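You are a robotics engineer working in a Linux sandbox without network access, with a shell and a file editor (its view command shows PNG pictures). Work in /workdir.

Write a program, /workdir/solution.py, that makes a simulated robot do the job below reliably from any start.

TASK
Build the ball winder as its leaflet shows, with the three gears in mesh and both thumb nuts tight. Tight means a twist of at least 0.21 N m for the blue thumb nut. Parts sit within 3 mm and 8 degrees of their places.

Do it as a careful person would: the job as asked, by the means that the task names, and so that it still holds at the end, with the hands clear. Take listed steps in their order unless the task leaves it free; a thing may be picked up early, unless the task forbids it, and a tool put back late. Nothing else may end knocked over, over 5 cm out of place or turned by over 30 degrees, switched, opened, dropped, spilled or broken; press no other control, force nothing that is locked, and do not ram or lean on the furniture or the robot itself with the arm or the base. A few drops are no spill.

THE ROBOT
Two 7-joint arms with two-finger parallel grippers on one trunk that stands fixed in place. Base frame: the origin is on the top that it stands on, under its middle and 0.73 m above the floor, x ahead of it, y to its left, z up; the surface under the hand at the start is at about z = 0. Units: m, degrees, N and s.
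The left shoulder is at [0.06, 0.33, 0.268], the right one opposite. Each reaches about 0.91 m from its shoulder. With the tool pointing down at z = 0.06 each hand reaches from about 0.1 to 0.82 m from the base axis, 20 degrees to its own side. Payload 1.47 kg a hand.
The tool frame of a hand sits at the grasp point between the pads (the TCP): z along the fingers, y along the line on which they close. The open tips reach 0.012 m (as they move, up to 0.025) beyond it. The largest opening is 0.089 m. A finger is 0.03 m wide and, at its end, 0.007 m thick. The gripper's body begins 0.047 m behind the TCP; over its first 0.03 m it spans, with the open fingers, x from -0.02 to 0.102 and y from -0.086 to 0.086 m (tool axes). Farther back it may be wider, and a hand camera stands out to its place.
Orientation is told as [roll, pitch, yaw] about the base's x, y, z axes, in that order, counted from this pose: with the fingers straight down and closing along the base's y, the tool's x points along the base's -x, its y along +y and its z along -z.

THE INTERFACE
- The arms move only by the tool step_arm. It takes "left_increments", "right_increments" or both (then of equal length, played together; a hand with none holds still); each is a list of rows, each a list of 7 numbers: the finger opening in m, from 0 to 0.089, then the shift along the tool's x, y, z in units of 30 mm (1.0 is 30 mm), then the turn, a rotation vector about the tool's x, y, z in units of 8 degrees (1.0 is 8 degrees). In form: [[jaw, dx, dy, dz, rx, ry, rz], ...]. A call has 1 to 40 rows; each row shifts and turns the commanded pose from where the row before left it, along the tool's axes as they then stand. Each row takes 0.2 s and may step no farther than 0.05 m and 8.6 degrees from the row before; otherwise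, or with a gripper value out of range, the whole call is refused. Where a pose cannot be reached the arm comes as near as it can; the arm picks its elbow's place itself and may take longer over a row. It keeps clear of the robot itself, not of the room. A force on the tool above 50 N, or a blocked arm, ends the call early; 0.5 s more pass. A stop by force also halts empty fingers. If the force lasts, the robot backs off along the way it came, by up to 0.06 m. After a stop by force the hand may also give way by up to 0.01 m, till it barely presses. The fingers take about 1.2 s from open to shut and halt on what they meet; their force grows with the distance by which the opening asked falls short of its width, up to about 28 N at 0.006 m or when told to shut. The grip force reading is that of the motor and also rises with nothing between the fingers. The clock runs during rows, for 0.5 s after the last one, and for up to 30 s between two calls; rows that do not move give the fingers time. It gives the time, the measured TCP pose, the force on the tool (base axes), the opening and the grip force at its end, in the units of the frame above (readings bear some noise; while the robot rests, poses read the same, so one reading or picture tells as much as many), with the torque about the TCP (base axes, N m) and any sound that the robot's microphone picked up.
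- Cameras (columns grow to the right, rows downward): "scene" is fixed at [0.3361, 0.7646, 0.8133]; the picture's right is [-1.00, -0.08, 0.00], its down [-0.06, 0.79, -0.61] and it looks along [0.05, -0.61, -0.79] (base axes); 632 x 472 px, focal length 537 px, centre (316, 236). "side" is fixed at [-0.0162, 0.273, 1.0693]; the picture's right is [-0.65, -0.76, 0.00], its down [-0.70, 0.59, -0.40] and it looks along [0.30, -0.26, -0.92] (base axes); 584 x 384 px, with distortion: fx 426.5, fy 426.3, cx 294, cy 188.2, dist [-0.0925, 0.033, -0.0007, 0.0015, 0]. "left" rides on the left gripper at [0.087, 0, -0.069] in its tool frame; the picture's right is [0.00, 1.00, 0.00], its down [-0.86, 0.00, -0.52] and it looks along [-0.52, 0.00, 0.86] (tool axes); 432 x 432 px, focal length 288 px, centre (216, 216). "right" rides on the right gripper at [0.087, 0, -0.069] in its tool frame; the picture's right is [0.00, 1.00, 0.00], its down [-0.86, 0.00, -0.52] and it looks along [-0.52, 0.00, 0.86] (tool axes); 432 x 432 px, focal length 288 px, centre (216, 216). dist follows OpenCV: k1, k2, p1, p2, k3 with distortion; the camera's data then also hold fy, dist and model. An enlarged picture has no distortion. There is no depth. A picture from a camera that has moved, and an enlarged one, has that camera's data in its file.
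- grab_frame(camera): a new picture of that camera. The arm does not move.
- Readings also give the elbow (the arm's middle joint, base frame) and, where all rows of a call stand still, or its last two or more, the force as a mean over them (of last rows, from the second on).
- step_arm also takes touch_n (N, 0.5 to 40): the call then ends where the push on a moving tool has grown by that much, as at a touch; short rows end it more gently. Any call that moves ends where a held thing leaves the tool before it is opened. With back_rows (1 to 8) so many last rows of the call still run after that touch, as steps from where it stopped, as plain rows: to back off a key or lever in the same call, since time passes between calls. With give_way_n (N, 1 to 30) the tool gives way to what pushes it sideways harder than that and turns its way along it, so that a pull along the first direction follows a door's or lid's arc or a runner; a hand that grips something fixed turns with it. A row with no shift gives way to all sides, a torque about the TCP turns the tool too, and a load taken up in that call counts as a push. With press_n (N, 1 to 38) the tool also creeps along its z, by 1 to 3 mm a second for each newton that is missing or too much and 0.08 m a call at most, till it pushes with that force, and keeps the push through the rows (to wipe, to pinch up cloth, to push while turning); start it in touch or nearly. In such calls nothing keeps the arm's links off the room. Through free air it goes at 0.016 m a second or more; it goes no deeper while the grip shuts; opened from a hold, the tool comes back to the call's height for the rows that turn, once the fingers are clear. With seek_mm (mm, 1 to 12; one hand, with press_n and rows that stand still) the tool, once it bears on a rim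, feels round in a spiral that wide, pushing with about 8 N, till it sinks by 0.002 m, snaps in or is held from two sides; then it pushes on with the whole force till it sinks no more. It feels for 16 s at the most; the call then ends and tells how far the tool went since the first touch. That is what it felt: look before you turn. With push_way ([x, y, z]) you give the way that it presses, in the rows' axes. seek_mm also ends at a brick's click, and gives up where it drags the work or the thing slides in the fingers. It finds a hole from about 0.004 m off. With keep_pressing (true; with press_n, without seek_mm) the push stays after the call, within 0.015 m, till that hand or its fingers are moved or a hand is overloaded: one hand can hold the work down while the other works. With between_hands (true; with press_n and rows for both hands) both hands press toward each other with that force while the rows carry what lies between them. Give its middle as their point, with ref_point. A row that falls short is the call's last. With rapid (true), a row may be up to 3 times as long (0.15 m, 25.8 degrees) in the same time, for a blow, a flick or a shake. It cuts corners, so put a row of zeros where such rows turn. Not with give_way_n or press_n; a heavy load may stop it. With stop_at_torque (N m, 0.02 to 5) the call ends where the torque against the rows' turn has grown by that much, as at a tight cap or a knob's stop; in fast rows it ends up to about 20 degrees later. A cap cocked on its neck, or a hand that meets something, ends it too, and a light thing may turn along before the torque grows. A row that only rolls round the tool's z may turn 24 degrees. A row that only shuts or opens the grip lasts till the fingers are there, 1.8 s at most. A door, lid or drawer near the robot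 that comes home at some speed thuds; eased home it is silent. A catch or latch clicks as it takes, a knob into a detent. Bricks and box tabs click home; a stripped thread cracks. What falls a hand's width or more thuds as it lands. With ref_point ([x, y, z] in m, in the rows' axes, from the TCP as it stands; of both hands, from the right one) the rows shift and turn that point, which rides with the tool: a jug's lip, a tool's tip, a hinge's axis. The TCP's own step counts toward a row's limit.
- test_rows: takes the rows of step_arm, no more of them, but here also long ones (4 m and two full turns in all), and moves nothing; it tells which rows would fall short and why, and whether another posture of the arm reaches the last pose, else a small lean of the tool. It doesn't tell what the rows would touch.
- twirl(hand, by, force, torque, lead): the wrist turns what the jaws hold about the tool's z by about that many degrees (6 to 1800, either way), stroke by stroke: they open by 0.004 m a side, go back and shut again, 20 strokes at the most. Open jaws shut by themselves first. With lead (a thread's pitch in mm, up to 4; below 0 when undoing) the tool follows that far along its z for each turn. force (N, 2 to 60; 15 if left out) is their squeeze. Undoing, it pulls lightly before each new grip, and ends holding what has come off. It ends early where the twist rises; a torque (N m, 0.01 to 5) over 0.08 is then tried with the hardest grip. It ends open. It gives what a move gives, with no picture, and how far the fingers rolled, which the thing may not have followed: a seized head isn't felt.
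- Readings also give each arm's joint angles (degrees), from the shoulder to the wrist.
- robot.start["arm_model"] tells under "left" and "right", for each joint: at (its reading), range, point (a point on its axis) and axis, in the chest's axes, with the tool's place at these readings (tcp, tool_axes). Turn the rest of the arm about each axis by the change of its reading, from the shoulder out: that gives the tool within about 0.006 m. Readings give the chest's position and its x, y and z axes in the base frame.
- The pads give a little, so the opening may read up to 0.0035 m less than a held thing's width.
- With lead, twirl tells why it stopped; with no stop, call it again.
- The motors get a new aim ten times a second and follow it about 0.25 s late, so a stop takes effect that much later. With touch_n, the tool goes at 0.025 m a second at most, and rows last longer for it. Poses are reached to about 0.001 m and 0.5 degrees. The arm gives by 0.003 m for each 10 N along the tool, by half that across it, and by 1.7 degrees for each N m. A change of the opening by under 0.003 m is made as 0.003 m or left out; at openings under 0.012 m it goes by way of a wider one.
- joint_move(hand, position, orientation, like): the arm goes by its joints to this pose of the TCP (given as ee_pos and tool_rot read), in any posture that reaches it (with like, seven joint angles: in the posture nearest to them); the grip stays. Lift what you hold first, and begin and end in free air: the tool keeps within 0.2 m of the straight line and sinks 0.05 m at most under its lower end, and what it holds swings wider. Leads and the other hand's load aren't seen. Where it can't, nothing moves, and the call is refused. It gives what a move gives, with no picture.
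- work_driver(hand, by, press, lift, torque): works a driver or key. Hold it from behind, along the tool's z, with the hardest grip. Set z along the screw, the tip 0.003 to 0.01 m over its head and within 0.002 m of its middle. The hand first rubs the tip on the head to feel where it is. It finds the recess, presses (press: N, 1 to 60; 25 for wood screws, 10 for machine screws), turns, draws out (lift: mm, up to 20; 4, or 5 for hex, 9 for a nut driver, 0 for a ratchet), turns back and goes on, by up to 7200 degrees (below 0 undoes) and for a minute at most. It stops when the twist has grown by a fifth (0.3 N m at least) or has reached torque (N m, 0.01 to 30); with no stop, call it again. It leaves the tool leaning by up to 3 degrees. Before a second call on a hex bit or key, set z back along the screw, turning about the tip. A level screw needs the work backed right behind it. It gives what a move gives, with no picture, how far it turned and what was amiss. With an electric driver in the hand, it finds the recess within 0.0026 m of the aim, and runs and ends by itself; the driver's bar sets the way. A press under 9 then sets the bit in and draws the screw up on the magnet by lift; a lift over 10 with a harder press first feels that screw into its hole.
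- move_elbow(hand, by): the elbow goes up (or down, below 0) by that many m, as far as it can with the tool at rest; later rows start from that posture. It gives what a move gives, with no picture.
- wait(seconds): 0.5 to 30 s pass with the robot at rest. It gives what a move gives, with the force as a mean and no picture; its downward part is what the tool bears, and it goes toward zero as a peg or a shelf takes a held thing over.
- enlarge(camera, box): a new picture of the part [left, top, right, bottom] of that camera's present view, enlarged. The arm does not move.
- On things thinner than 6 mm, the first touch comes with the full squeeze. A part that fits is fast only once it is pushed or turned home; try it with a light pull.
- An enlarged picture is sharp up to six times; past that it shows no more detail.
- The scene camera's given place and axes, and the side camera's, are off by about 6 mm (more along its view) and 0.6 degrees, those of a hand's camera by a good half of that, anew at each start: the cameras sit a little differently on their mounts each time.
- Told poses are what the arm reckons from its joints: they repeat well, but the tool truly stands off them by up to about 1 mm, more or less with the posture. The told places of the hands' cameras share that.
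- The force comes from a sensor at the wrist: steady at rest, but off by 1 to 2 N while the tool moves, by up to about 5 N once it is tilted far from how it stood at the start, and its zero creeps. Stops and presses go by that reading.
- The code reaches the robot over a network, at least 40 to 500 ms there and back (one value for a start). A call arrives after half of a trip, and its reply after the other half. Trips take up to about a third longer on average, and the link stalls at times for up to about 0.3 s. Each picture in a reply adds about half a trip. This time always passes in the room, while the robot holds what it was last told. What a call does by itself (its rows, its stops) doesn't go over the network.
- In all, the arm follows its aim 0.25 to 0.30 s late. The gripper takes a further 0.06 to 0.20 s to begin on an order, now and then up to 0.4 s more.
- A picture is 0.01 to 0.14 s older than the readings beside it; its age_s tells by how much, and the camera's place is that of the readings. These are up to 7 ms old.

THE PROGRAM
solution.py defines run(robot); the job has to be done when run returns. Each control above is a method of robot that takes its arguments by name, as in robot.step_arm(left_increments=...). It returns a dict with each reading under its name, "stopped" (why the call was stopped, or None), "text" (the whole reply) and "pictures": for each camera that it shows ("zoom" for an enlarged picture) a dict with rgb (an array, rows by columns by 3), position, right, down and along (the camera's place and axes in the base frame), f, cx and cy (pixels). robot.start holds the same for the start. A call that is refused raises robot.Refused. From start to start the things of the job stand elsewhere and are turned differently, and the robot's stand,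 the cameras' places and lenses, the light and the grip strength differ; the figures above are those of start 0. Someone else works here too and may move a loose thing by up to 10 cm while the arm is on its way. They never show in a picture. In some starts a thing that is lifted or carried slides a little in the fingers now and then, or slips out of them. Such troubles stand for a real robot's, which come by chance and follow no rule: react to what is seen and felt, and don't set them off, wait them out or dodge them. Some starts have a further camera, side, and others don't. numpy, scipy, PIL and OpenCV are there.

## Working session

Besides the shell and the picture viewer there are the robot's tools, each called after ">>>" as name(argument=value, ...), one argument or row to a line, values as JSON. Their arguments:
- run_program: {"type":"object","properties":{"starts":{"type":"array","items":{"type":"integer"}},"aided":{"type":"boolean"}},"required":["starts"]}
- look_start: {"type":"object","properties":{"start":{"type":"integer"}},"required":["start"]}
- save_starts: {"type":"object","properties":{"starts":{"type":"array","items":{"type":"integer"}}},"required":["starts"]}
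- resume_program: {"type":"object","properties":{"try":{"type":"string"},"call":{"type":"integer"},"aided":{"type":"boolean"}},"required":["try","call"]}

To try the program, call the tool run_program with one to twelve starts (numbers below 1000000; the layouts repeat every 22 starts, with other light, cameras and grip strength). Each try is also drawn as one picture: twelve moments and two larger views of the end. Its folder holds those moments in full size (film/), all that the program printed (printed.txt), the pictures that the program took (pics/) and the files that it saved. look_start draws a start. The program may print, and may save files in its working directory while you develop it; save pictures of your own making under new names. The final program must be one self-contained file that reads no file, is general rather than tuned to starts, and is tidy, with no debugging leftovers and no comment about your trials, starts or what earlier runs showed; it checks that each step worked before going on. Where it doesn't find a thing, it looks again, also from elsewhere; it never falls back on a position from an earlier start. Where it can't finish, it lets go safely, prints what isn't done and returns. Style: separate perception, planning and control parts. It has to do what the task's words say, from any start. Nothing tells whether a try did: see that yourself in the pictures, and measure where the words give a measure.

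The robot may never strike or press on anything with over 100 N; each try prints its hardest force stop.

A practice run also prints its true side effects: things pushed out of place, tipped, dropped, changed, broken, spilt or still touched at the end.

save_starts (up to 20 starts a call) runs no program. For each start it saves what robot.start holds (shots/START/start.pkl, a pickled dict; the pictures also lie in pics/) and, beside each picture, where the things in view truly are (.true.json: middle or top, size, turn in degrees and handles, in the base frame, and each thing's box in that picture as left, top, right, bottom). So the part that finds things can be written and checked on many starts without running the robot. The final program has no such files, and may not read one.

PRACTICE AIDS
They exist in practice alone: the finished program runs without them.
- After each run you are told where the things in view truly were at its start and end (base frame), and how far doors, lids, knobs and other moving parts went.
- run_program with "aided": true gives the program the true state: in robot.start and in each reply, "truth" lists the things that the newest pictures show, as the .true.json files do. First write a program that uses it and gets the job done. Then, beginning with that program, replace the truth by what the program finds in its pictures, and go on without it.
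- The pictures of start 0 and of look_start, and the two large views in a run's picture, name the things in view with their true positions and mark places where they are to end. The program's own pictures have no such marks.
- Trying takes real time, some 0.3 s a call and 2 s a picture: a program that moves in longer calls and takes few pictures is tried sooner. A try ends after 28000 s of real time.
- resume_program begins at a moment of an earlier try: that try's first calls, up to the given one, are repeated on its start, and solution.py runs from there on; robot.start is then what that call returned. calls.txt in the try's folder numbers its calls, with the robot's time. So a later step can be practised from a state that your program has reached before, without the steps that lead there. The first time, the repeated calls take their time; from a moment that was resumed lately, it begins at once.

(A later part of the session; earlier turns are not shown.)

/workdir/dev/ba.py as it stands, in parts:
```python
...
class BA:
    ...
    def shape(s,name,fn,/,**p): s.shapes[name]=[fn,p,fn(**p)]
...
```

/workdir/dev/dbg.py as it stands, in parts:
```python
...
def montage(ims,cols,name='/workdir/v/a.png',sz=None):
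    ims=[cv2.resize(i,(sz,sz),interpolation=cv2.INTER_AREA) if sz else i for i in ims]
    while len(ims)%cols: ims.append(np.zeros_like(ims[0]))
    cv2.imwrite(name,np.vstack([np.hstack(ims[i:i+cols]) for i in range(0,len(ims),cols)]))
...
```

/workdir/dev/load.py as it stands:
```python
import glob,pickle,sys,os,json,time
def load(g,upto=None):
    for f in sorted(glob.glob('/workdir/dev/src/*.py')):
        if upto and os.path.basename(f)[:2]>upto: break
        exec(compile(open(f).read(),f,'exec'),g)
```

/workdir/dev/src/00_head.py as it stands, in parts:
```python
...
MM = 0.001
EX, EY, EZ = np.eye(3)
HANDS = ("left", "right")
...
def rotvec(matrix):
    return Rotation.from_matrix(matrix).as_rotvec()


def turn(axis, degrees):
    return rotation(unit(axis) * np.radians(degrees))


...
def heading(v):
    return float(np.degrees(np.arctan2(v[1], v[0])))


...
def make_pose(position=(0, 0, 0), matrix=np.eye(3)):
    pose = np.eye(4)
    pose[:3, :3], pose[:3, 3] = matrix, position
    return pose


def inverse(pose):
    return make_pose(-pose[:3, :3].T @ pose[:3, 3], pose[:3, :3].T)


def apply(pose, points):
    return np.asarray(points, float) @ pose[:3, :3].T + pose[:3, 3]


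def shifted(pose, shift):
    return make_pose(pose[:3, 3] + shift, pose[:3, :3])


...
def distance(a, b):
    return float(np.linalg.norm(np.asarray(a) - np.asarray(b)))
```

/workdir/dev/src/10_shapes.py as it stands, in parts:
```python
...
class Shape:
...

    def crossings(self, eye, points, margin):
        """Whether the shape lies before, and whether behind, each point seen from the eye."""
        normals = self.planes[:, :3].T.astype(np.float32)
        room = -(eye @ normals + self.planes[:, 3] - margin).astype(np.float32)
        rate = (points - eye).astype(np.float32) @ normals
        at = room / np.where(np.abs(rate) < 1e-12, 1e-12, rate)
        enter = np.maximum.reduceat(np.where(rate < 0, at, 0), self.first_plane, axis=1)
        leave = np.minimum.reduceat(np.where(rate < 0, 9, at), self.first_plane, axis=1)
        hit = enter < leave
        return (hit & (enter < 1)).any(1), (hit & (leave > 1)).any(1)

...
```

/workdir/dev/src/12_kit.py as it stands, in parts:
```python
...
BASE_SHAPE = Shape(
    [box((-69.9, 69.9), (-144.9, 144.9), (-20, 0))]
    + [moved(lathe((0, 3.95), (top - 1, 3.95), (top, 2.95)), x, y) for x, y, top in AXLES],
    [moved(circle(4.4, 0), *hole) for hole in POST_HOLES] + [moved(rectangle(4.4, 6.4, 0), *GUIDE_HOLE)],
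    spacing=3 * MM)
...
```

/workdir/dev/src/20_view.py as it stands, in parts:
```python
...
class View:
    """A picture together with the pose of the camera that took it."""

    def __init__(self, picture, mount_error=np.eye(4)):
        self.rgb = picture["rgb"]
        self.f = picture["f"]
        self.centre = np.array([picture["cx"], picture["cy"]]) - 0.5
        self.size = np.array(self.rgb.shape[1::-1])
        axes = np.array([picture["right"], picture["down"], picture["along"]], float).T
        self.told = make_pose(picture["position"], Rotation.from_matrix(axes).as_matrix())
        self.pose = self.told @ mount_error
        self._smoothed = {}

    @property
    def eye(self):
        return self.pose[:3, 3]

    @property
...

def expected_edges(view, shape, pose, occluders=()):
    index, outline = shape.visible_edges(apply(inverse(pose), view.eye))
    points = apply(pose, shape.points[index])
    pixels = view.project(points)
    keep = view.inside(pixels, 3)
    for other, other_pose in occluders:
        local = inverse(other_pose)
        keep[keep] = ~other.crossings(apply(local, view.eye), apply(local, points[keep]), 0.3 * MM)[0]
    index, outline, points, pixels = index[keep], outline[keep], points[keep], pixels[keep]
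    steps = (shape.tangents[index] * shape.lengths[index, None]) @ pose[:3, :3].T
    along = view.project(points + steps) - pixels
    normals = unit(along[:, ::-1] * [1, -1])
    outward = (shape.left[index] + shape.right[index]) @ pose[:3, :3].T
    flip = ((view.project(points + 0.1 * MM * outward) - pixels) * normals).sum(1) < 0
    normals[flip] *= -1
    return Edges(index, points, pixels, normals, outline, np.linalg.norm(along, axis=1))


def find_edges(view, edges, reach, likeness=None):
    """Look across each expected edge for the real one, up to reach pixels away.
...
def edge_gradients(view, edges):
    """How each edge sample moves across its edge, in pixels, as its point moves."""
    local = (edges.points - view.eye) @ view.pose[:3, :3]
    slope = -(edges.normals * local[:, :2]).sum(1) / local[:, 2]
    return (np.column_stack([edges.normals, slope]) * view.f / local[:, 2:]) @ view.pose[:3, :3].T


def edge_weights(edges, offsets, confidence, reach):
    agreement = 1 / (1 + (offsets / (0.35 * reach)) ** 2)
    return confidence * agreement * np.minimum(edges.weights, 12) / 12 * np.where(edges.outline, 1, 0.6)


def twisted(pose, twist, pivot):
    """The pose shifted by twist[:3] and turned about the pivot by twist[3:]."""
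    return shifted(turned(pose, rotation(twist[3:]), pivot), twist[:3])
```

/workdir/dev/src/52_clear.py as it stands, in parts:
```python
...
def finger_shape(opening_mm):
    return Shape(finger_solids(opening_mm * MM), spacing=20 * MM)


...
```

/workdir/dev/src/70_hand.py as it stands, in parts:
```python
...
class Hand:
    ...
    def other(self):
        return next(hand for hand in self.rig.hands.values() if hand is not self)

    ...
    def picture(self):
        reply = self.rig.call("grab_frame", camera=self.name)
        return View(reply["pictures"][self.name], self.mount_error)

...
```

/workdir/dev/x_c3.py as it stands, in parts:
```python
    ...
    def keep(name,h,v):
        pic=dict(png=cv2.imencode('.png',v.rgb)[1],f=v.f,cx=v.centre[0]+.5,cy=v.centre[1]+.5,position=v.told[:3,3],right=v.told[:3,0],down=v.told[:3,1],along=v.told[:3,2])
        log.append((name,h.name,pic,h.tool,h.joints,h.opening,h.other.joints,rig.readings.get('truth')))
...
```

>>> run_program(
  starts=[119,123,130,112,121,129,113,115,126],
  aided=true,
)

```text
start 119: the program ran to its end; ended at 267 s after 215 calls; force stops 0; side effects: none; picture: runs/010_start119/film.png
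truly, at the start (base frame, m): flanged brass bush middle [0.175, 0.231, 0.024], turned 135.0 degrees; flanged brass bush middle [0.408, 0.344, 0.024], turned -129.0 degrees; flanged brass bush middle [0.352, 0.505, 0.024], turned -132.0 degrees; large crank gear middle [0.264, 0.354, 0.035], turned 111.0 degrees; white idler gear middle [0.498, 0.464, 0.022], turned -156.0 degrees; black spool gear middle [0.185, 0.492, 0.023], turned -155.0 degrees; steel axle washer middle [0.175, 0.18, 0.019], turned -90.0 degrees; steel axle washer middle [0.175, 0.12, 0.019], turned -90.0 degrees; crank grip middle [0.491, 0.036, 0.037], turned 8.0 degrees; slanted spool head middle [0.295, -0.191, 0.064], turned -13.0 degrees; spool disc middle [0.184, -0.33, 0.019], turned 60.0 degrees; winding spool middle [0.096, -0.189, 0.016], turned -87.0 degrees; wire yarn guide middle [0.285, -0.29, 0.08], turned -90.0 degrees; green tension post middle [0.153, -0.054, 0.035], turned 115.0 degrees; green tension post middle [0.379, -0.337, 0.035], turned 77.0 degrees; blue thumb nut middle [0.423, 0.25, 0.02], turned 142.0 degrees
truly, at the end (base frame, m): flanged brass bush middle [0.175, 0.231, 0.024], turned 135.0 degrees; flanged brass bush middle [0.408, 0.344, 0.024], turned -129.0 degrees; flanged brass bush middle [0.352, 0.505, 0.024], turned -132.0 degrees; large crank gear middle [0.264, 0.354, 0.035], turned 111.0 degrees; white idler gear middle [0.498, 0.464, 0.022], turned -156.0 degrees; black spool gear middle [0.185, 0.492, 0.023], turned -155.0 degrees; steel axle washer middle [0.175, 0.18, 0.019], turned -90.0 degrees; steel axle washer middle [0.175, 0.12, 0.019], turned -90.0 degrees; crank grip middle [0.491, 0.036, 0.037], turned 8.0 degrees; slanted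 spool head middle [0.295, -0.191, 0.064], turned -13.0 degrees; spool disc middle [0.184, -0.33, 0.019], turned 60.0 degrees; winding spool middle [0.096, -0.189, 0.016], turned -87.0 degrees; wire yarn guide middle [0.285, -0.29, 0.08], turned -90.0 degrees; green tension post middle [0.153, -0.054, 0.035], turned 115.0 degrees; green tension post middle [0.379, -0.337, 0.035], turned 77.0 degrees; blue thumb nut middle [0.423, 0.25, 0.02], turned 142.0 degrees

start 123: the program ran to its end; ended at 291 s after 225 calls; force stops 0; side effects: none; picture: runs/010_start123/film.png
truly, at the start (base frame, m): flanged brass bush middle [0.217, 0.445, 0.024], turned 93.0 degrees; flanged brass bush middle [0.34, 0.22, 0.024], turned 70.0 degrees; flanged brass bush middle [0.264, 0.261, 0.024], turned -113.0 degrees; large crank gear middle [0.469, 0.301, 0.035], turned -68.0 degrees; white idler gear middle [0.489, 0.476, 0.02], turned 81.0 degrees; black spool gear middle [0.322, 0.387, 0.023], turned -47.0 degrees; steel axle washer middle [0.225, 0.13, 0.019], turned -90.0 degrees; steel axle washer middle [0.225, 0.07, 0.019], turned -90.0 degrees; crank grip middle [0.476, 0.076, 0.037], turned 137.0 degrees; slanted spool head middle [0.235, -0.331, 0.064], turned -71.0 degrees; spool disc middle [0.496, -0.341, 0.019], turned 105.0 degrees; winding spool middle [0.117, 0.07, 0.016], turned -94.0 degrees; wire yarn guide middle [0.335, -0.34, 0.08], turned -90.0 degrees; green tension post middle [0.445, -0.082, 0.035], turned -87.0 degrees; green tension post middle [0.385, -0.15, 0.035], turned -137.0 degrees; blue thumb nut middle [0.312, -0.228, 0.02], turned -88.0 degrees
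truly, at the end (base frame, m): flanged brass bush middle [0.217, 0.445, 0.024], turned 93.0 degrees; flanged brass bush middle [0.34, 0.22, 0.024], turned 70.0 degrees; flanged brass bush middle [0.264, 0.261, 0.024], turned -113.0 degrees; large crank gear middle [0.469, 0.301, 0.035], turned -68.0 degrees; white idler gear middle [0.489, 0.476, 0.02], turned 81.0 degrees; black spool gear middle [0.322, 0.387, 0.023], turned -47.0 degrees; steel axle washer middle [0.225, 0.13, 0.019], turned -90.0 degrees; steel axle washer middle [0.225, 0.07, 0.019], turned -90.0 degrees; crank grip middle [0.476, 0.076, 0.037], turned 137.0 degrees; slanted spool head middle [0.235, -0.331, 0.064], turned -71.0 degrees; spool disc middle [0.496, -0.341, 0.019], turned 105.0 degrees; winding spool middle [0.117, 0.07, 0.016], turned -94.0 degrees; wire yarn guide middle [0.335, -0.34, 0.08], turned -90.0 degrees; green tension post middle [0.445, -0.082, 0.035], turned -87.0 degrees; green tension post middle [0.385, -0.15, 0.035], turned -137.0 degrees; blue thumb nut middle [0.312, -0.228, 0.02], turned -88.0 degrees

start 130: the program ran to its end; ended at 302 s after 238 calls; force stops 0; side effects: none; picture: runs/010_start130/film.png
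truly, at the start (base frame, m): flanged brass bush middle [0.204, 0.228, 0.024], turned -16.0 degrees; flanged brass bush middle [0.462, 0.533, 0.019], turned -80.0 degrees; flanged brass bush middle [0.442, 0.273, 0.024], turned 34.0 degrees; large crank gear middle [0.35, 0.36, 0.035], turned -90.0 degrees; white idler gear middle [0.491, 0.15, 0.022], turned 56.0 degrees; black spool gear middle [0.388, 0.506, 0.023], turned 81.0 degrees; steel axle washer middle [0.225, 0.18, 0.019], turned -90.0 degrees; steel axle washer middle [0.225, 0.12, 0.019], turned -90.0 degrees; crank grip middle [0.211, 0.489, 0.037], turned 124.0 degrees; slanted spool head middle [0.51, 0.038, 0.064], turned -12.0 degrees; spool disc middle [0.506, -0.222, 0.019], turned -5.0 degrees; winding spool middle [0.411, -0.401, 0.016], turned 176.0 degrees; wire yarn guide middle [0.335, -0.29, 0.08], turned -90.0 degrees; green tension post middle [0.484, -0.023, 0.035], turned 76.0 degrees; green tension post middle [0.44, 0.028, 0.035], turned 77.0 degrees; blue thumb nut middle [0.527, -0.066, 0.02], turned 156.0 degrees
truly, at the end (base frame, m): flanged brass bush middle [0.204, 0.228, 0.024], turned -16.0 degrees; flanged brass bush middle [0.462, 0.533, 0.019], turned -80.0 degrees; flanged brass bush middle [0.442, 0.273, 0.024], turned 34.0 degrees; large crank gear middle [0.35, 0.36, 0.035], turned -90.0 degrees; white idler gear middle [0.491, 0.15, 0.022], turned 56.0 degrees; black spool gear middle [0.388, 0.506, 0.023], turned 81.0 degrees; steel axle washer middle [0.225, 0.18, 0.019], turned -90.0 degrees; steel axle washer middle [0.225, 0.12, 0.019], turned -90.0 degrees; crank grip middle [0.211, 0.489, 0.037], turned 124.0 degrees; slanted spool head middle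 [0.51, 0.038, 0.064], turned -12.0 degrees; spool disc middle [0.506, -0.222, 0.019], turned -5.0 degrees; winding spool middle [0.411, -0.401, 0.016], turned 176.0 degrees; wire yarn guide middle [0.335, -0.29, 0.08], turned -90.0 degrees; green tension post middle [0.484, -0.023, 0.035], turned 76.0 degrees; green tension post middle [0.44, 0.028, 0.035], turned 77.0 degrees; blue thumb nut middle [0.527, -0.066, 0.02], turned 156.0 degrees

start 112: the program ran to its end; ended at 307 s after 229 calls; force stops 0; side effects: none; picture: runs/010_start112/film.png
truly, at the start (base frame, m): flanged brass bush middle [0.506, 0.364, 0.024], turned -150.0 degrees; flanged brass bush middle [0.434, 0.222, 0.024], turned 90.0 degrees; flanged brass bush middle [0.198, 0.262, 0.024], turned -111.0 degrees; large crank gear middle [0.35, 0.31, 0.035], turned -90.0 degrees; white idler gear middle [0.498, 0.447, 0.022], turned -43.0 degrees; black spool gear middle [0.272, 0.462, 0.023], turned -47.0 degrees; steel axle washer middle [0.225, 0.13, 0.019], turned -90.0 degrees; steel axle washer middle [0.225, 0.07, 0.019], turned -90.0 degrees; crank grip middle [0.208, 0.385, 0.037], turned 68.0 degrees; slanted spool head middle [0.517, 0.074, 0.064], turned -135.0 degrees; spool disc middle [0.472, -0.315, 0.019], turned 111.0 degrees; winding spool middle [0.304, -0.164, 0.048], turned 100.0 degrees; wire yarn guide middle [0.335, -0.34, 0.08], turned -90.0 degrees; green tension post middle [0.151, -0.066, 0.008], turned -94.0 degrees; green tension post middle [0.306, -0.35, 0.035], turned -83.0 degrees; blue thumb nut middle [0.194, -0.177, 0.02], turned -24.0 degrees
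truly, at the end (base frame, m): flanged brass bush middle [0.506, 0.364, 0.024], turned -150.0 degrees; flanged brass bush middle [0.434, 0.222, 0.024], turned 90.0 degrees; flanged brass bush middle [0.198, 0.262, 0.024], turned -111.0 degrees; large crank gear middle [0.35, 0.31, 0.035], turned -90.0 degrees; white idler gear middle [0.498, 0.447, 0.022], turned -43.0 degrees; black spool gear middle [0.272, 0.462, 0.023], turned -47.0 degrees; steel axle washer middle [0.225, 0.13, 0.019], turned -90.0 degrees; steel axle washer middle [0.225, 0.07, 0.019], turned -90.0 degrees; crank grip middle [0.208, 0.385, 0.037], turned 68.0 degrees; slanted spool head middle [0.517, 0.074, 0.064], turned -135.0 degrees; spool disc middle [0.472, -0.315, 0.019], turned 111.0 degrees; winding spool middle [0.304, -0.164, 0.048], turned 100.0 degrees; wire yarn guide middle [0.335, -0.34, 0.08], turned -90.0 degrees; green tension post middle [0.151, -0.066, 0.008], turned -94.0 degrees; green tension post middle [0.306, -0.35, 0.035], turned -83.0 degrees; blue thumb nut middle [0.194, -0.177, 0.02], turned -24.0 degrees

start 121: the program ran to its end; ended at 313 s after 222 calls; force stops 0; side effects: none; picture: runs/010_start121/film.png
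truly, at the start (base frame, m): flanged brass bush middle [0.151, 0.275, 0.01], turned -135.0 degrees; flanged brass bush middle [0.478, 0.216, 0.024], turned 49.0 degrees; flanged brass bush middle [0.386, 0.388, 0.024], turned -164.0 degrees; large crank gear middle [0.338, 0.3, 0.035], turned -91.0 degrees; white idler gear middle [0.509, 0.428, 0.022], turned -132.0 degrees; black spool gear middle [0.415, 0.457, 0.023], turned 9.0 degrees; steel axle washer middle [0.225, 0.13, 0.019], turned -90.0 degrees; steel axle washer middle [0.225, 0.07, 0.019], turned -90.0 degrees; crank grip middle [0.273, 0.416, 0.037], turned -42.0 degrees; slanted spool head middle [0.461, -0.224, 0.064], turned 109.0 degrees; spool disc middle [0.423, -0.386, 0.019], turned 4.0 degrees; winding spool middle [0.275, -0.214, 0.048], turned -36.0 degrees; wire yarn guide middle [0.335, -0.34, 0.08], turned -90.0 degrees; green tension post middle [0.485, -0.046, 0.035], turned -44.0 degrees; green tension post middle [0.509, -0.078, 0.035], turned 172.0 degrees; blue thumb nut middle [0.192, -0.217, 0.02], turned 141.0 degrees
truly, at the end (base frame, m): flanged brass bush middle [0.151, 0.275, 0.01], turned -135.0 degrees; flanged brass bush middle [0.478, 0.216, 0.024], turned 49.0 degrees; flanged brass bush middle [0.386, 0.388, 0.024], turned -164.0 degrees; large crank gear middle [0.338, 0.3, 0.035], turned -91.0 degrees; white idler gear middle [0.509, 0.428, 0.022], turned -132.0 degrees; black spool gear middle [0.415, 0.457, 0.023], turned 9.0 degrees; steel axle washer middle [0.225, 0.13, 0.019], turned -90.0 degrees; steel axle washer middle [0.225, 0.07, 0.019], turned -90.0 degrees; crank grip middle [0.273, 0.416, 0.037], turned -42.0 degrees; slanted spool head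 middle [0.461, -0.224, 0.064], turned 109.0 degrees; spool disc middle [0.423, -0.386, 0.019], turned 4.0 degrees; winding spool middle [0.275, -0.214, 0.048], turned -36.0 degrees; wire yarn guide middle [0.335, -0.34, 0.08], turned -90.0 degrees; green tension post middle [0.485, -0.046, 0.035], turned -44.0 degrees; green tension post middle [0.509, -0.078, 0.035], turned 172.0 degrees; blue thumb nut middle [0.192, -0.217, 0.02], turned 141.0 degrees
joint_move refused: it found no way there; nothing moved [ 11. -43.  22. 172.  15.  69. -12.] [-11. -54.  14. 178.  20.  73.  17.]

start 129: the program ran to its end; ended at 283 s after 229 calls; force stops 0; side effects: none; picture: runs/010_start129/film.png
truly, at the start (base frame, m): flanged brass bush middle [0.448, 0.359, 0.024], turned -48.0 degrees; flanged brass bush middle [0.446, 0.151, 0.024], turned -164.0 degrees; flanged brass bush middle [0.464, 0.505, 0.01], turned -1.0 degrees; large crank gear middle [0.35, 0.31, 0.035], turned -90.0 degrees; white idler gear middle [0.546, 0.389, 0.022], turned -154.0 degrees; black spool gear middle [0.344, 0.437, 0.023], turned 116.0 degrees; steel axle washer middle [0.225, 0.13, 0.019], turned -90.0 degrees; steel axle washer middle [0.225, 0.07, 0.019], turned -90.0 degrees; crank grip middle [0.52, 0.13, 0.037], turned 33.0 degrees; slanted spool head middle [0.518, -0.081, 0.064], turned 2.0 degrees; spool disc middle [0.472, -0.346, 0.019], turned 14.0 degrees; winding spool middle [0.301, -0.223, 0.048], turned 150.0 degrees; wire yarn guide middle [0.335, -0.34, 0.08], turned -90.0 degrees; green tension post middle [0.279, -0.163, 0.035], turned -4.0 degrees; green tension post middle [0.196, -0.314, 0.035], turned -132.0 degrees; blue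 thumb nut middle [0.361, -0.265, 0.02], turned 41.0 degrees
truly, at the end (base frame, m): flanged brass bush middle [0.448, 0.359, 0.024], turned -48.0 degrees; flanged brass bush middle [0.446, 0.151, 0.024], turned -164.0 degrees; flanged brass bush middle [0.464, 0.505, 0.01], turned -1.0 degrees; large crank gear middle [0.35, 0.31, 0.035], turned -90.0 degrees; white idler gear middle [0.546, 0.389, 0.022], turned -154.0 degrees; black spool gear middle [0.344, 0.437, 0.023], turned 116.0 degrees; steel axle washer middle [0.225, 0.13, 0.019], turned -90.0 degrees; steel axle washer middle [0.225, 0.07, 0.019], turned -90.0 degrees; crank grip middle [0.52, 0.13, 0.037], turned 33.0 degrees; slanted spool head middle [0.518, -0.081, 0.064], turned 2.0 degrees; spool disc middle [0.472, -0.346, 0.019], turned 14.0 degrees; winding spool middle [0.301, -0.223, 0.048], turned 150.0 degrees; wire yarn guide middle [0.335, -0.34, 0.08], turned -90.0 degrees; green tension post middle [0.279, -0.163, 0.035], turned -4.0 degrees; green tension post middle [0.196, -0.314, 0.035], turned -132.0 degrees; blue thumb nut middle [0.361, -0.265, 0.02], turned 41.0 degrees

start 113: the program ran to its end; ended at 318 s after 221 calls; force stops 0; side effects: none; picture: runs/010_start113/film.png
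truly, at the start (base frame, m): flanged brass bush middle [0.305, 0.416, 0.024], turned -30.0 degrees; flanged brass bush middle [0.241, 0.343, 0.024], turned -70.0 degrees; flanged brass bush middle [0.477, 0.076, 0.024], turned -70.0 degrees; large crank gear middle [0.275, 0.227, 0.035], turned 171.0 degrees; white idler gear middle [0.439, 0.172, 0.022], turned -143.0 degrees; black spool gear middle [0.496, 0.385, 0.023], turned 120.0 degrees; steel axle washer middle [0.175, 0.08, 0.019], turned -90.0 degrees; steel axle washer middle [0.175, 0.02, 0.019], turned -90.0 degrees; crank grip middle [0.508, 0.236, 0.037], turned 73.0 degrees; slanted spool head middle [0.411, -0.16, 0.064], turned 90.0 degrees; spool disc middle [0.199, -0.454, 0.017], turned -29.0 degrees; winding spool middle [0.351, -0.426, 0.048], turned 88.0 degrees; wire yarn guide middle [0.285, -0.39, 0.08], turned -90.0 degrees; green tension post middle [0.333, -0.284, 0.035], turned 83.0 degrees; green tension post middle [0.231, -0.216, 0.035], turned 173.0 degrees; blue thumb nut middle [0.125, 0.027, 0.014], turned -25.0 degrees
truly, at the end (base frame, m): flanged brass bush middle [0.305, 0.416, 0.024], turned -30.0 degrees; flanged brass bush middle [0.241, 0.343, 0.024], turned -70.0 degrees; flanged brass bush middle [0.477, 0.076, 0.024], turned -70.0 degrees; large crank gear middle [0.275, 0.227, 0.035], turned 171.0 degrees; white idler gear middle [0.439, 0.172, 0.022], turned -143.0 degrees; black spool gear middle [0.496, 0.385, 0.023], turned 120.0 degrees; steel axle washer middle [0.175, 0.08, 0.019], turned -90.0 degrees; steel axle washer middle [0.175, 0.02, 0.019], turned -90.0 degrees; crank grip middle [0.508, 0.236, 0.037], turned 73.0 degrees; slanted spool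 head middle [0.411, -0.16, 0.064], turned 90.0 degrees; spool disc middle [0.199, -0.454, 0.017], turned -29.0 degrees; winding spool middle [0.351, -0.426, 0.048], turned 88.0 degrees; wire yarn guide middle [0.285, -0.39, 0.08], turned -90.0 degrees; green tension post middle [0.333, -0.284, 0.035], turned 83.0 degrees; green tension post middle [0.231, -0.216, 0.035], turned 173.0 degrees; blue thumb nut middle [0.125, 0.027, 0.014], turned -25.0 degrees

start 115: the program ran to its end; ended at 299 s after 221 calls; force stops 0; side effects: none; picture: runs/010_start115/film.png
truly, at the start (base frame, m): flanged brass bush middle [0.179, 0.507, 0.024], turned -156.0 degrees; flanged brass bush middle [0.23, 0.455, 0.024], turned -5.0 degrees; flanged brass bush middle [0.428, 0.106, 0.024], turned -42.0 degrees; large crank gear middle [0.415, 0.319, 0.035], turned 2.0 degrees; white idler gear middle [0.47, 0.471, 0.022], turned -112.0 degrees; black spool gear middle [0.254, 0.535, 0.02], turned 98.0 degrees; steel axle washer middle [0.175, 0.18, 0.019], turned -90.0 degrees; steel axle washer middle [0.175, 0.12, 0.019], turned -90.0 degrees; crank grip middle [0.325, 0.514, 0.037], turned 63.0 degrees; slanted spool head middle [0.353, -0.203, 0.064], turned 17.0 degrees; spool disc middle [0.443, -0.015, 0.019], turned -96.0 degrees; winding spool middle [0.225, -0.258, 0.048], turned -93.0 degrees; wire yarn guide middle [0.285, -0.29, 0.08], turned -90.0 degrees; green tension post middle [0.31, -0.095, 0.035], turned 145.0 degrees; green tension post middle [0.18, -0.181, 0.035], turned 165.0 degrees; blue thumb nut middle [0.121, 0.201, 0.012], turned -130.0 degrees
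truly, at the end (base frame, m): flanged brass bush middle [0.179, 0.507, 0.024], turned -156.0 degrees; flanged brass bush middle [0.23, 0.455, 0.024], turned -5.0 degrees; flanged brass bush middle [0.428, 0.106, 0.024], turned -42.0 degrees; large crank gear middle [0.415, 0.319, 0.035], turned 2.0 degrees; white idler gear middle [0.47, 0.471, 0.022], turned -112.0 degrees; black spool gear middle [0.254, 0.535, 0.02], turned 98.0 degrees; steel axle washer middle [0.175, 0.18, 0.019], turned -90.0 degrees; steel axle washer middle [0.175, 0.12, 0.019], turned -90.0 degrees; crank grip middle [0.325, 0.514, 0.037], turned 63.0 degrees; slanted spool head middle [0.353, -0.203, 0.064], turned 17.0 degrees; spool disc middle [0.443, -0.015, 0.019], turned -96.0 degrees; winding spool middle [0.225, -0.258, 0.048], turned -93.0 degrees; wire yarn guide middle [0.285, -0.29, 0.08], turned -90.0 degrees; green tension post middle [0.31, -0.095, 0.035], turned 145.0 degrees; green tension post middle [0.18, -0.181, 0.035], turned 165.0 degrees; blue thumb nut middle [0.121, 0.201, 0.012], turned -130.0 degrees

start 126: the program ran to its end; ended at 263 s after 220 calls; force stops 0; side effects: none; picture: runs/010_start126/film.png
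truly, at the start (base frame, m): flanged brass bush middle [0.172, 0.249, 0.015], turned -67.0 degrees; flanged brass bush middle [0.228, 0.075, 0.024], turned 170.0 degrees; flanged brass bush middle [0.212, 0.385, 0.019], turned 176.0 degrees; large crank gear middle [0.338, 0.223, 0.035], turned 96.0 degrees; white idler gear middle [0.479, 0.132, 0.022], turned 54.0 degrees; black spool gear middle [0.357, 0.377, 0.021], turned 26.0 degrees; steel axle washer middle [0.225, 0.03, 0.019], turned -90.0 degrees; steel axle washer middle [0.225, -0.03, 0.019], turned -90.0 degrees; crank grip middle [0.526, 0.31, 0.037], turned -116.0 degrees; slanted spool head middle [0.473, -0.22, 0.064], turned 149.0 degrees; spool disc middle [0.44, -0.448, 0.019], turned -74.0 degrees; winding spool middle [0.343, -0.242, 0.048], turned 2.0 degrees; wire yarn guide middle [0.335, -0.44, 0.08], turned -90.0 degrees; green tension post middle [0.198, -0.275, 0.035], turned 25.0 degrees; green tension post middle [0.454, -0.101, 0.035], turned 76.0 degrees; blue thumb nut middle [0.437, -0.319, 0.02], turned -168.0 degrees
truly, at the end (base frame, m): flanged brass bush middle [0.172, 0.249, 0.015], turned -67.0 degrees; flanged brass bush middle [0.228, 0.075, 0.024], turned 170.0 degrees; flanged brass bush middle [0.212, 0.385, 0.019], turned 176.0 degrees; large crank gear middle [0.338, 0.223, 0.035], turned 96.0 degrees; white idler gear middle [0.479, 0.132, 0.022], turned 54.0 degrees; black spool gear middle [0.357, 0.377, 0.021], turned 26.0 degrees; steel axle washer middle [0.225, 0.03, 0.019], turned -90.0 degrees; steel axle washer middle [0.225, -0.03, 0.019], turned -90.0 degrees; crank grip middle [0.526, 0.31, 0.037], turned -116.0 degrees; slanted spool head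 middle [0.473, -0.22, 0.064], turned 149.0 degrees; spool disc middle [0.44, -0.448, 0.019], turned -74.0 degrees; winding spool middle [0.343, -0.242, 0.048], turned 2.0 degrees; wire yarn guide middle [0.335, -0.44, 0.08], turned -90.0 degrees; green tension post middle [0.198, -0.275, 0.035], turned 25.0 degrees; green tension post middle [0.454, -0.101, 0.035], turned 76.0 degrees; blue thumb nut middle [0.437, -0.319, 0.02], turned -168.0 degrees
```

```bash
cd /workdir/dev; cat >> dbg.py <<'E'
def dataset(n):
    f=glob.glob(f'/workdir/runs/0*_start{n}/data.pkl')[0]
    log,truth,am,chest=pickle.load(open(f,'rb'))
    out=[]
    for name,h,pic,tool,q,op,oq,tr in log:
        pic=dict(pic,rgb=cv2.imdecode(pic['png'],1))
        out.append(dict(name=name,hand=h,pic=pic,tool=tool,q=q,op=op,oq=oq,truth=tr))
    return out,truth,am,chest
SETS=[109,120,131,119,123,130,112,121,129,113,115,126]
E
cat > t3.py <<'E'
from load import *; load(globals()); exec(open('dbg.py').read())
a=[]
for i,n in enumerate(SETS):
    log,*_=dataset(n)
    a.append([l['pic']['rgb'][...,::-1] for l in log if l['name']=='survey'][(0,1,7,2,6,3,4,8,9,5,10,11)[i]])
montage(a,4,'/workdir/v/a.png')
E
python3 t3.py
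```

```text
(no output)
```

View /workdir/v/a.png

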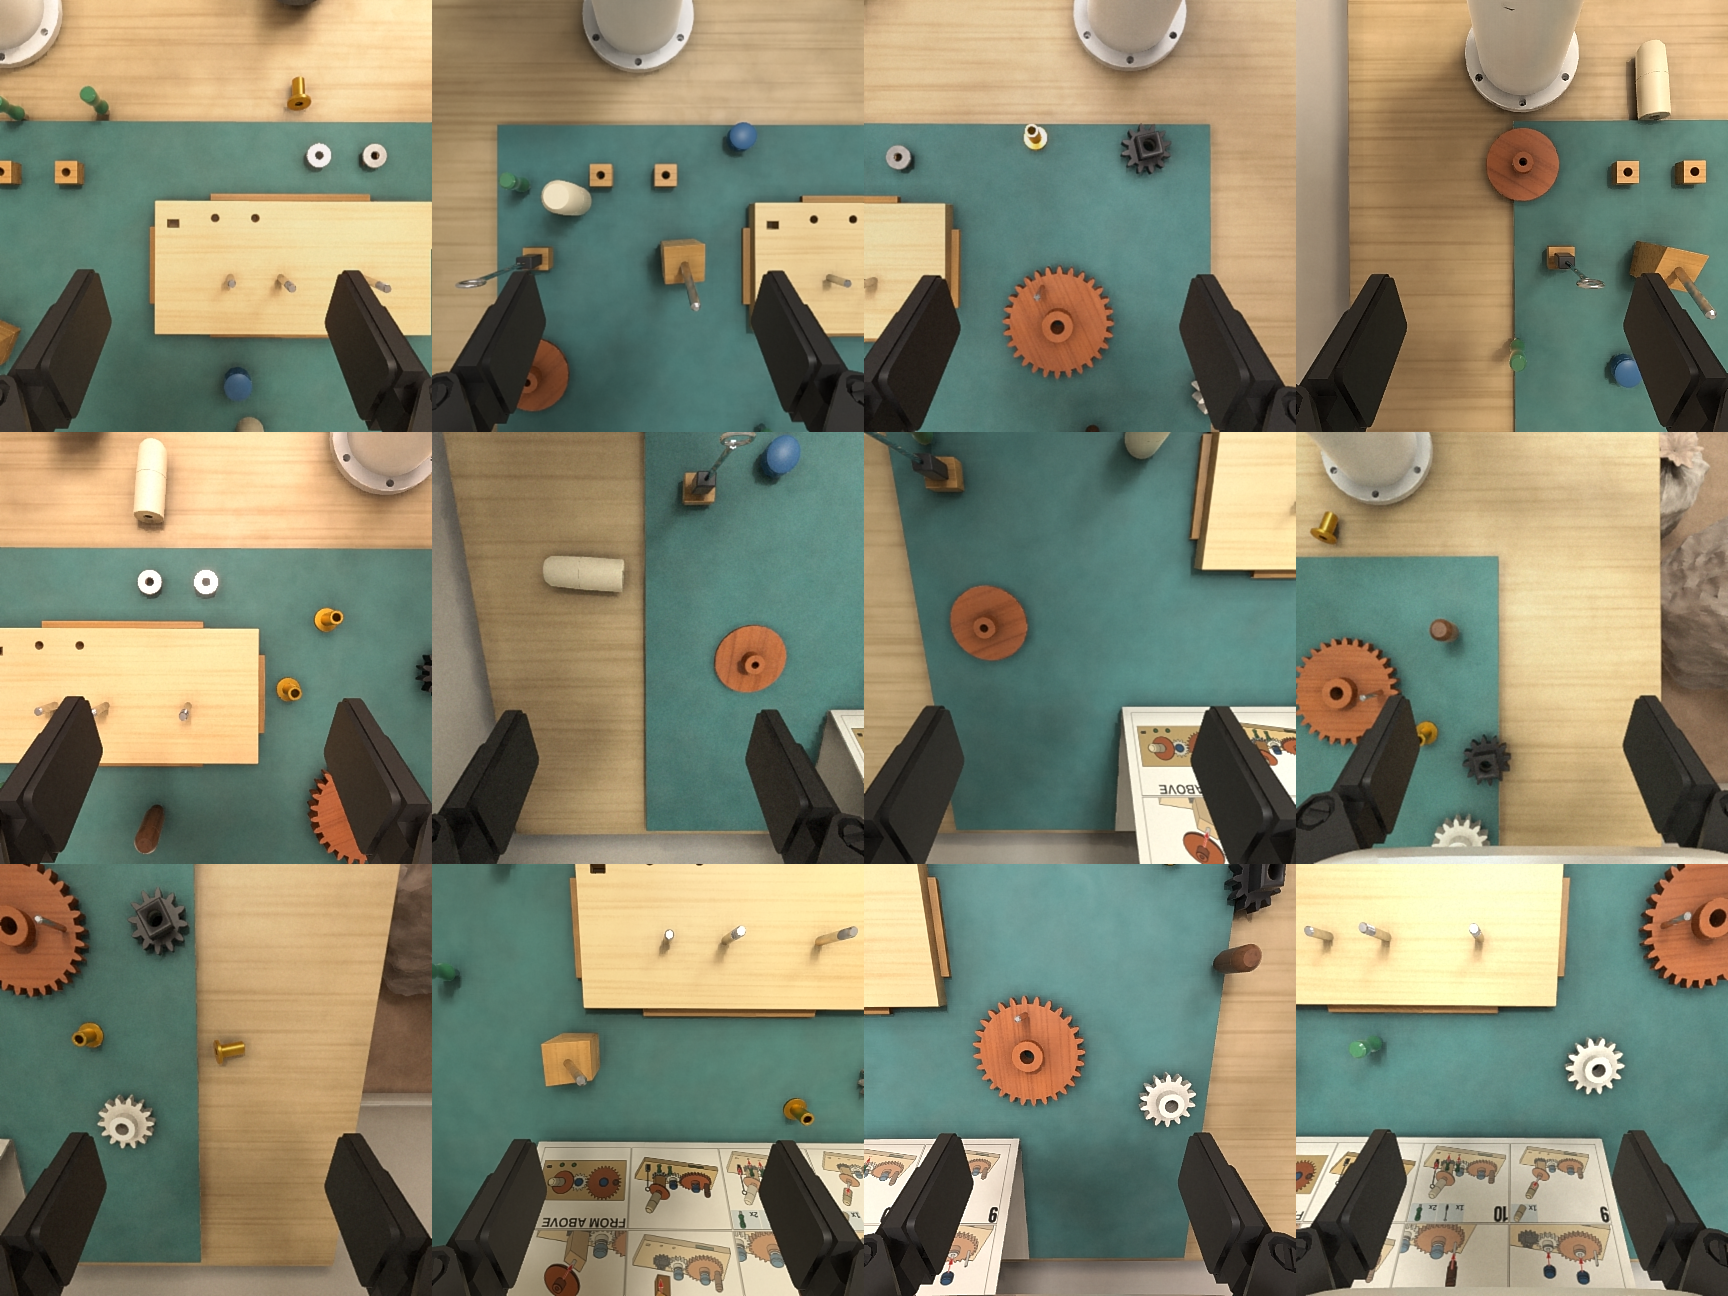

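```bash
cd /workdir/dev; python3 - <<'E'
s=open('src/20_view.py').read()
s=s.replace('''    """A picture together with the pose of the camera that took it."""

    def __init__(self, picture, mount_error=np.eye(4)):
        self.rgb = picture["rgb"]
''','''    """A picture together with the pose of the camera that took it.

    The screens are (shape, pose) pairs of things that stand in the camera's way.
    """

    def __init__(self, picture, mount_error=np.eye(4), screens=()):
        self.rgb = picture["rgb"]
        self.screens = list(screens)
''')
s=s.replace('''def expected_edges(view, shape, pose, occluders=()):''','''def expected_edges(view, shape, pose, screens=()):''')
s=s.replace('''    for other, other_pose in occluders:
        local = inverse(other_pose)
        keep[keep] = ~other.crossings(apply(local, view.eye), apply(local, points[keep]), 0.3 * MM)[0]
''','''    for other, other_pose in (*view.screens, *screens):
        local = inverse(other_pose)
        eye = apply(local, view.eye)
        if other.may_hide(eye, apply(local @ pose, shape.middle), shape.reach):
            keep[keep] = ~other.crossings(eye, apply(local, points[keep]), 0.25 * MM)[0]
''')
open('src/20_view.py','w').write(s)
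s=open('src/10_shapes.py').read()
s=s.replace('''    def crossings(self''','''    def may_hide(self, eye, centre, radius):
        """A quick test of whether the shape can stand between the eye and a ball."""
        sight = centre - eye
        share = np.clip((self.middle - eye) @ sight / (sight @ sight), 0, 1)
        return distance(eye + share * sight, self.middle) < self.reach + radius

    def crossings(self''')
open('src/10_shapes.py','w').write(s)
E
cat > src/24_fit.py <<'E'


WOBBLE = 0.3 * MM           # how far the tool stands off its told pose, posture by posture
MOUNT_SPREAD = np.array([3 * MM, 3 * MM, 6 * MM, 0.006, 0.006, 0.006])
EDGE_NOISE = 1.0            # pixels, per 12 pixels of edge


def spread(sideways, upward, tilt, spin):
    """How far a pose may be off, along and about its own axes, in mm and degrees."""
    return np.concatenate([np.array([sideways, sideways, upward]) * MM, np.radians([tilt, tilt, spin])])


class Fit:
    """Brings a shape's edges onto the edges in some views, by least squares.

    Besides the pose it finds each view's wobble and, when calibrating, a
    correction to the mount of the camera that took the views.
    """

    def __init__(self, shape, pose, views, doubt, screens=(), likeness=None, calibrating=False):
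        self.shape, self.guess, self.views = shape, pose, views
        self.screens, self.likeness = screens, likeness
        mount = MOUNT_SPREAD if calibrating else np.full(6, 1e-8)
        self.prior = np.concatenate([doubt, mount, np.full(3 * len(views), WOBBLE)]) ** -2.0
        self.values = np.zeros(len(self.prior))
        self.support = self.seen = 0.0

    @property
    def pose(self):
        return self.guess @ twisted(np.eye(4), self.values[:6], self.shape.middle)

    @property
    def mount_change(self):
        return twisted(np.eye(4), self.values[6:12], np.zeros(3))

    def pose_in(self, number):
        """Where the shape seems to be from one of the views."""
        camera = self.views[number].pose
        wobbled = shifted(self.pose, self.values[12 + 3 * number:15 + 3 * number])
        return camera @ inverse(self.mount_change) @ inverse(camera) @ wobbled

    def refine(self, *reaches_mm):
        """One step for each reach, the distance within which edges are looked for."""
        for reach in reaches_mm:
            self._step(reach * MM)
        return self

    def _step(self, reach_m):
        normal, pull = np.diag(self.prior), -self.prior * self.values
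        matched = expected = 0.0
        for number, view in enumerate(self.views):
            pose = self.pose_in(number)
            edges = expected_edges(view, self.shape, pose, self.screens)
            if len(edges.points) < 5:
                continue
            middle = apply(pose, self.shape.middle)
            scale = view.scale(middle)
            reach = max(2.0, reach_m * scale)
            offsets, confidence = find_edges(view, edges, reach, self.likeness and self.likeness(view))
            weights = edge_weights(edges, offsets, confidence, reach) / EDGE_NOISE ** 2
            slopes = edge_gradients(view, edges)
            own, camera = self.guess[:3, :3], view.pose[:3, :3]
            rows = np.zeros((len(offsets), len(self.values)))
            rows[:, :12] = np.hstack([slopes @ own, np.cross(edges.points - middle, slopes) @ own,
                                      -slopes @ camera, -np.cross(edges.points - view.eye, slopes) @ camera])
            rows[:, 12 + 3 * number:15 + 3 * number] = slopes
            normal += rows.T @ (rows * weights[:, None])
            pull += rows.T @ (weights * offsets)
            share = edges.weights / scale * np.where(edges.outline, 1, 0.3)
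            matched += share @ (confidence * np.exp(-0.5 * (offsets / (0.6 + 0.15 * MM * scale)) ** 2))
            expected += share.sum()
        self.values = self.values + np.linalg.solve(normal, pull)
        self.support, self.seen = matched / max(expected, 1e-9), expected
        self.errors = np.sqrt(np.diag(np.linalg.inv(normal)))
E
cat > t6.py <<'E'
from load import *; load(globals()); exec(open('dbg.py').read())
np.set_printoptions(precision=2,suppress=True,linewidth=170)
def scr(l): return [(finger_shape(int(round(l['op']/MM))),l['tool'])]
out={}
for n in SETS:
    log,truth,*_=dataset(n)
    tr=[t for t in truth if t['name'].startswith('wire')][0]['centre']
    P=make_pose([tr[0]+0.01+0.003,tr[1]+0.38-0.002,0.029],turn(EZ,1))
    for h in HANDS:
        t=time.time()
        L=[l for l in log if l['hand']==h and l['name'] in('first','base','holes')]
        V=[View(l['pic'],screens=scr(l)) for l in L]
        W=[v for v,l in zip(V,L) if l['name']!='holes']
        f=Fit(BASE_SHAPE,P,W,spread(20,3,0.1,5),calibrating=True).refine(14,12,10,8,6,4,3,2)
        vals=f.values[:12]
        f=Fit(BASE_SHAPE,P,V,spread(20,3,0.1,5),calibrating=True);f.values[:12]=vals;f.refine(2,1.5,1,1,.5,.5)
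        M=f.mount_change
        print(n,h[0],(f.pose[:3,3]-[tr[0],tr[1],0])*1000,'%.2f'%heading(f.pose[:3,0]),M[:3,3]*1000,np.degrees(rotvec(M[:3,:3])),'%.2f'%f.support,f.errors[[0,1,2,6,7,8]]*1000,'%.1fs'%(time.time()-t))
        out[n,h]=(M,f.pose)
pickle.dump(out,open('cal.pkl','wb'))
E
python3 t6.py
```

```text
109 l [  9.94 379.52  28.42] -0.04 [ 0.88 -2.07  4.16] [0.05 0.2  0.22] 0.80 [0.17 0.17 0.37 0.33 0.4  0.33] 1.1s
109 r [  9.86 379.83  29.13] -0.15 [-0.12  0.71 -0.22] [ 0.1  -0.27 -0.09] 0.83 [0.17 0.17 0.36 0.33 0.4  0.32] 0.8s
120 l [  9.77 381.23  29.78] 0.02 [-1.83 -0.42  3.02] [0.01 0.01 0.13] 0.80 [0.17 0.17 0.37 0.31 0.39 0.33] 1.1s
120 r [  9.46 381.08  29.27] -0.06 [-0.26 -0.27 -5.24] [0.25 0.12 0.27] 0.81 [0.17 0.17 0.36 0.36 0.41 0.32] 1.1s
131 l [  9.14 380.23  28.73] -0.02 [ 3.6  -0.71  2.87] [0.26 0.2  0.04] 0.82 [0.17 0.17 0.37 0.34 0.4  0.33] 0.7s
131 r [  9.66 380.41  29.17] -0.11 [-0.74  0.15  0.64] [ 0.2  -0.32 -0.08] 0.84 [0.17 0.17 0.36 0.33 0.39 0.32] 1.0s
119 l [ 10.08 380.42  29.19] 0.07 [-3.2  -0.44  5.6 ] [-0.32  0.26 -0.14] 0.83 [0.17 0.17 0.36 0.34 0.39 0.32] 0.8s
119 r [ 10.28 379.62  28.99] -0.05 [-0.55 -0.79  1.62] [-0.1  -0.22  0.28] 0.84 [0.17 0.17 0.36 0.33 0.39 0.32] 0.8s
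123 l [  8.79 381.52  32.1 ] 0.24 [1.73 2.32 0.16] [-0.36  0.12 -0.6 ] 0.57 [0.19 0.22 0.38 0.38 0.45 0.35] 0.8s
123 r [  8.69 379.59  28.98] -0.08 [-2.42 -1.58 -7.47] [-0.05 -0.23 -0.06] 0.82 [0.17 0.17 0.36 0.34 0.41 0.32] 1.0s
130 l [ 10.03 379.51  29.58] 0.07 [ 1.76 -2.96  1.07] [-0.08  0.09  0.  ] 0.78 [0.17 0.17 0.36 0.35 0.41 0.32] 0.9s
130 r [  9.76 379.35  29.  ] -0.01 [ 1.95 -2.49 -4.05] [0.31 0.12 0.14] 0.78 [0.17 0.18 0.36 0.36 0.41 0.33] 1.1s
112 l [  9.37 378.77  29.43] -0.04 [-1.48 -0.76  5.58] [0.2  0.19 0.21] 0.83 [0.17 0.17 0.36 0.33 0.39 0.32] 0.8s
112 r [  9.78 379.36  29.17] 0.03 [0.15 0.04 6.87] [-0.23  0.23 -0.14] 0.84 [0.17 0.17 0.36 0.33 0.39 0.31] 0.7s
121 l [ 10.17 380.32  29.01] 0.03 [-4.16  1.88 -6.25] [0.2  0.01 0.08] 0.80 [0.17 0.17 0.37 0.36 0.41 0.33] 0.8s
121 r [ 10.02 380.58  28.65] -0.10 [-0.5   0.83  0.73] [0.27 0.36 0.14] 0.82 [0.17 0.17 0.36 0.33 0.4  0.32] 0.9s
129 l [ 10.51 378.72  29.75] 0.03 [-0.25  1.25  2.61] [-0.05 -0.04 -0.17] 0.82 [0.17 0.17 0.36 0.34 0.39 0.32] 0.8s
129 r [  9.8  380.27  29.03] 0.02 [-2.74 -0.52 -0.99] [-0.15  0.07 -0.  ] 0.83 [0.17 0.17 0.36 0.33 0.4  0.32] 0.8s
113 l [  9.34 379.43  28.74] 0.27 [ 0.42  0.32 -7.01] [0.02 0.18 0.13] 0.79 [0.17 0.17 0.37 0.36 0.41 0.33] 0.9s
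113 r [  9.09 379.52  29.43] -0.19 [-2.31 -0.9  -1.84] [ 0.41  0.14 -0.12] 0.84 [0.17 0.17 0.36 0.34 0.4  0.32] 0.9s
115 l [ 10.58 380.14  29.48] 0.00 [ 1.76 -0.71 -5.14] [-0.26  0.04  0.19] 0.84 [0.17 0.17 0.36 0.36 0.4  0.32] 0.7s
115 r [ 10.64 379.74  29.03] -0.10 [-3.17  0.28 -1.22] [ 0.31 -0.19 -0.08] 0.82 [0.17 0.17 0.36 0.35 0.39 0.32] 0.8s
126 l [ 10.2  380.64  29.51] 0.01 [ 0.6   0.88 -5.34] [-0.07  0.08 -0.23] 0.84 [0.17 0.17 0.37 0.32 0.41 0.33] 0.9s
126 r [ 11.63 380.29  25.36] -1.04 [ 2.61 -3.43  6.59] [ 0.71 -0.04  0.61] 0.59 [0.23 0.23 0.39 0.38 0.56 0.37] 1.0s
```

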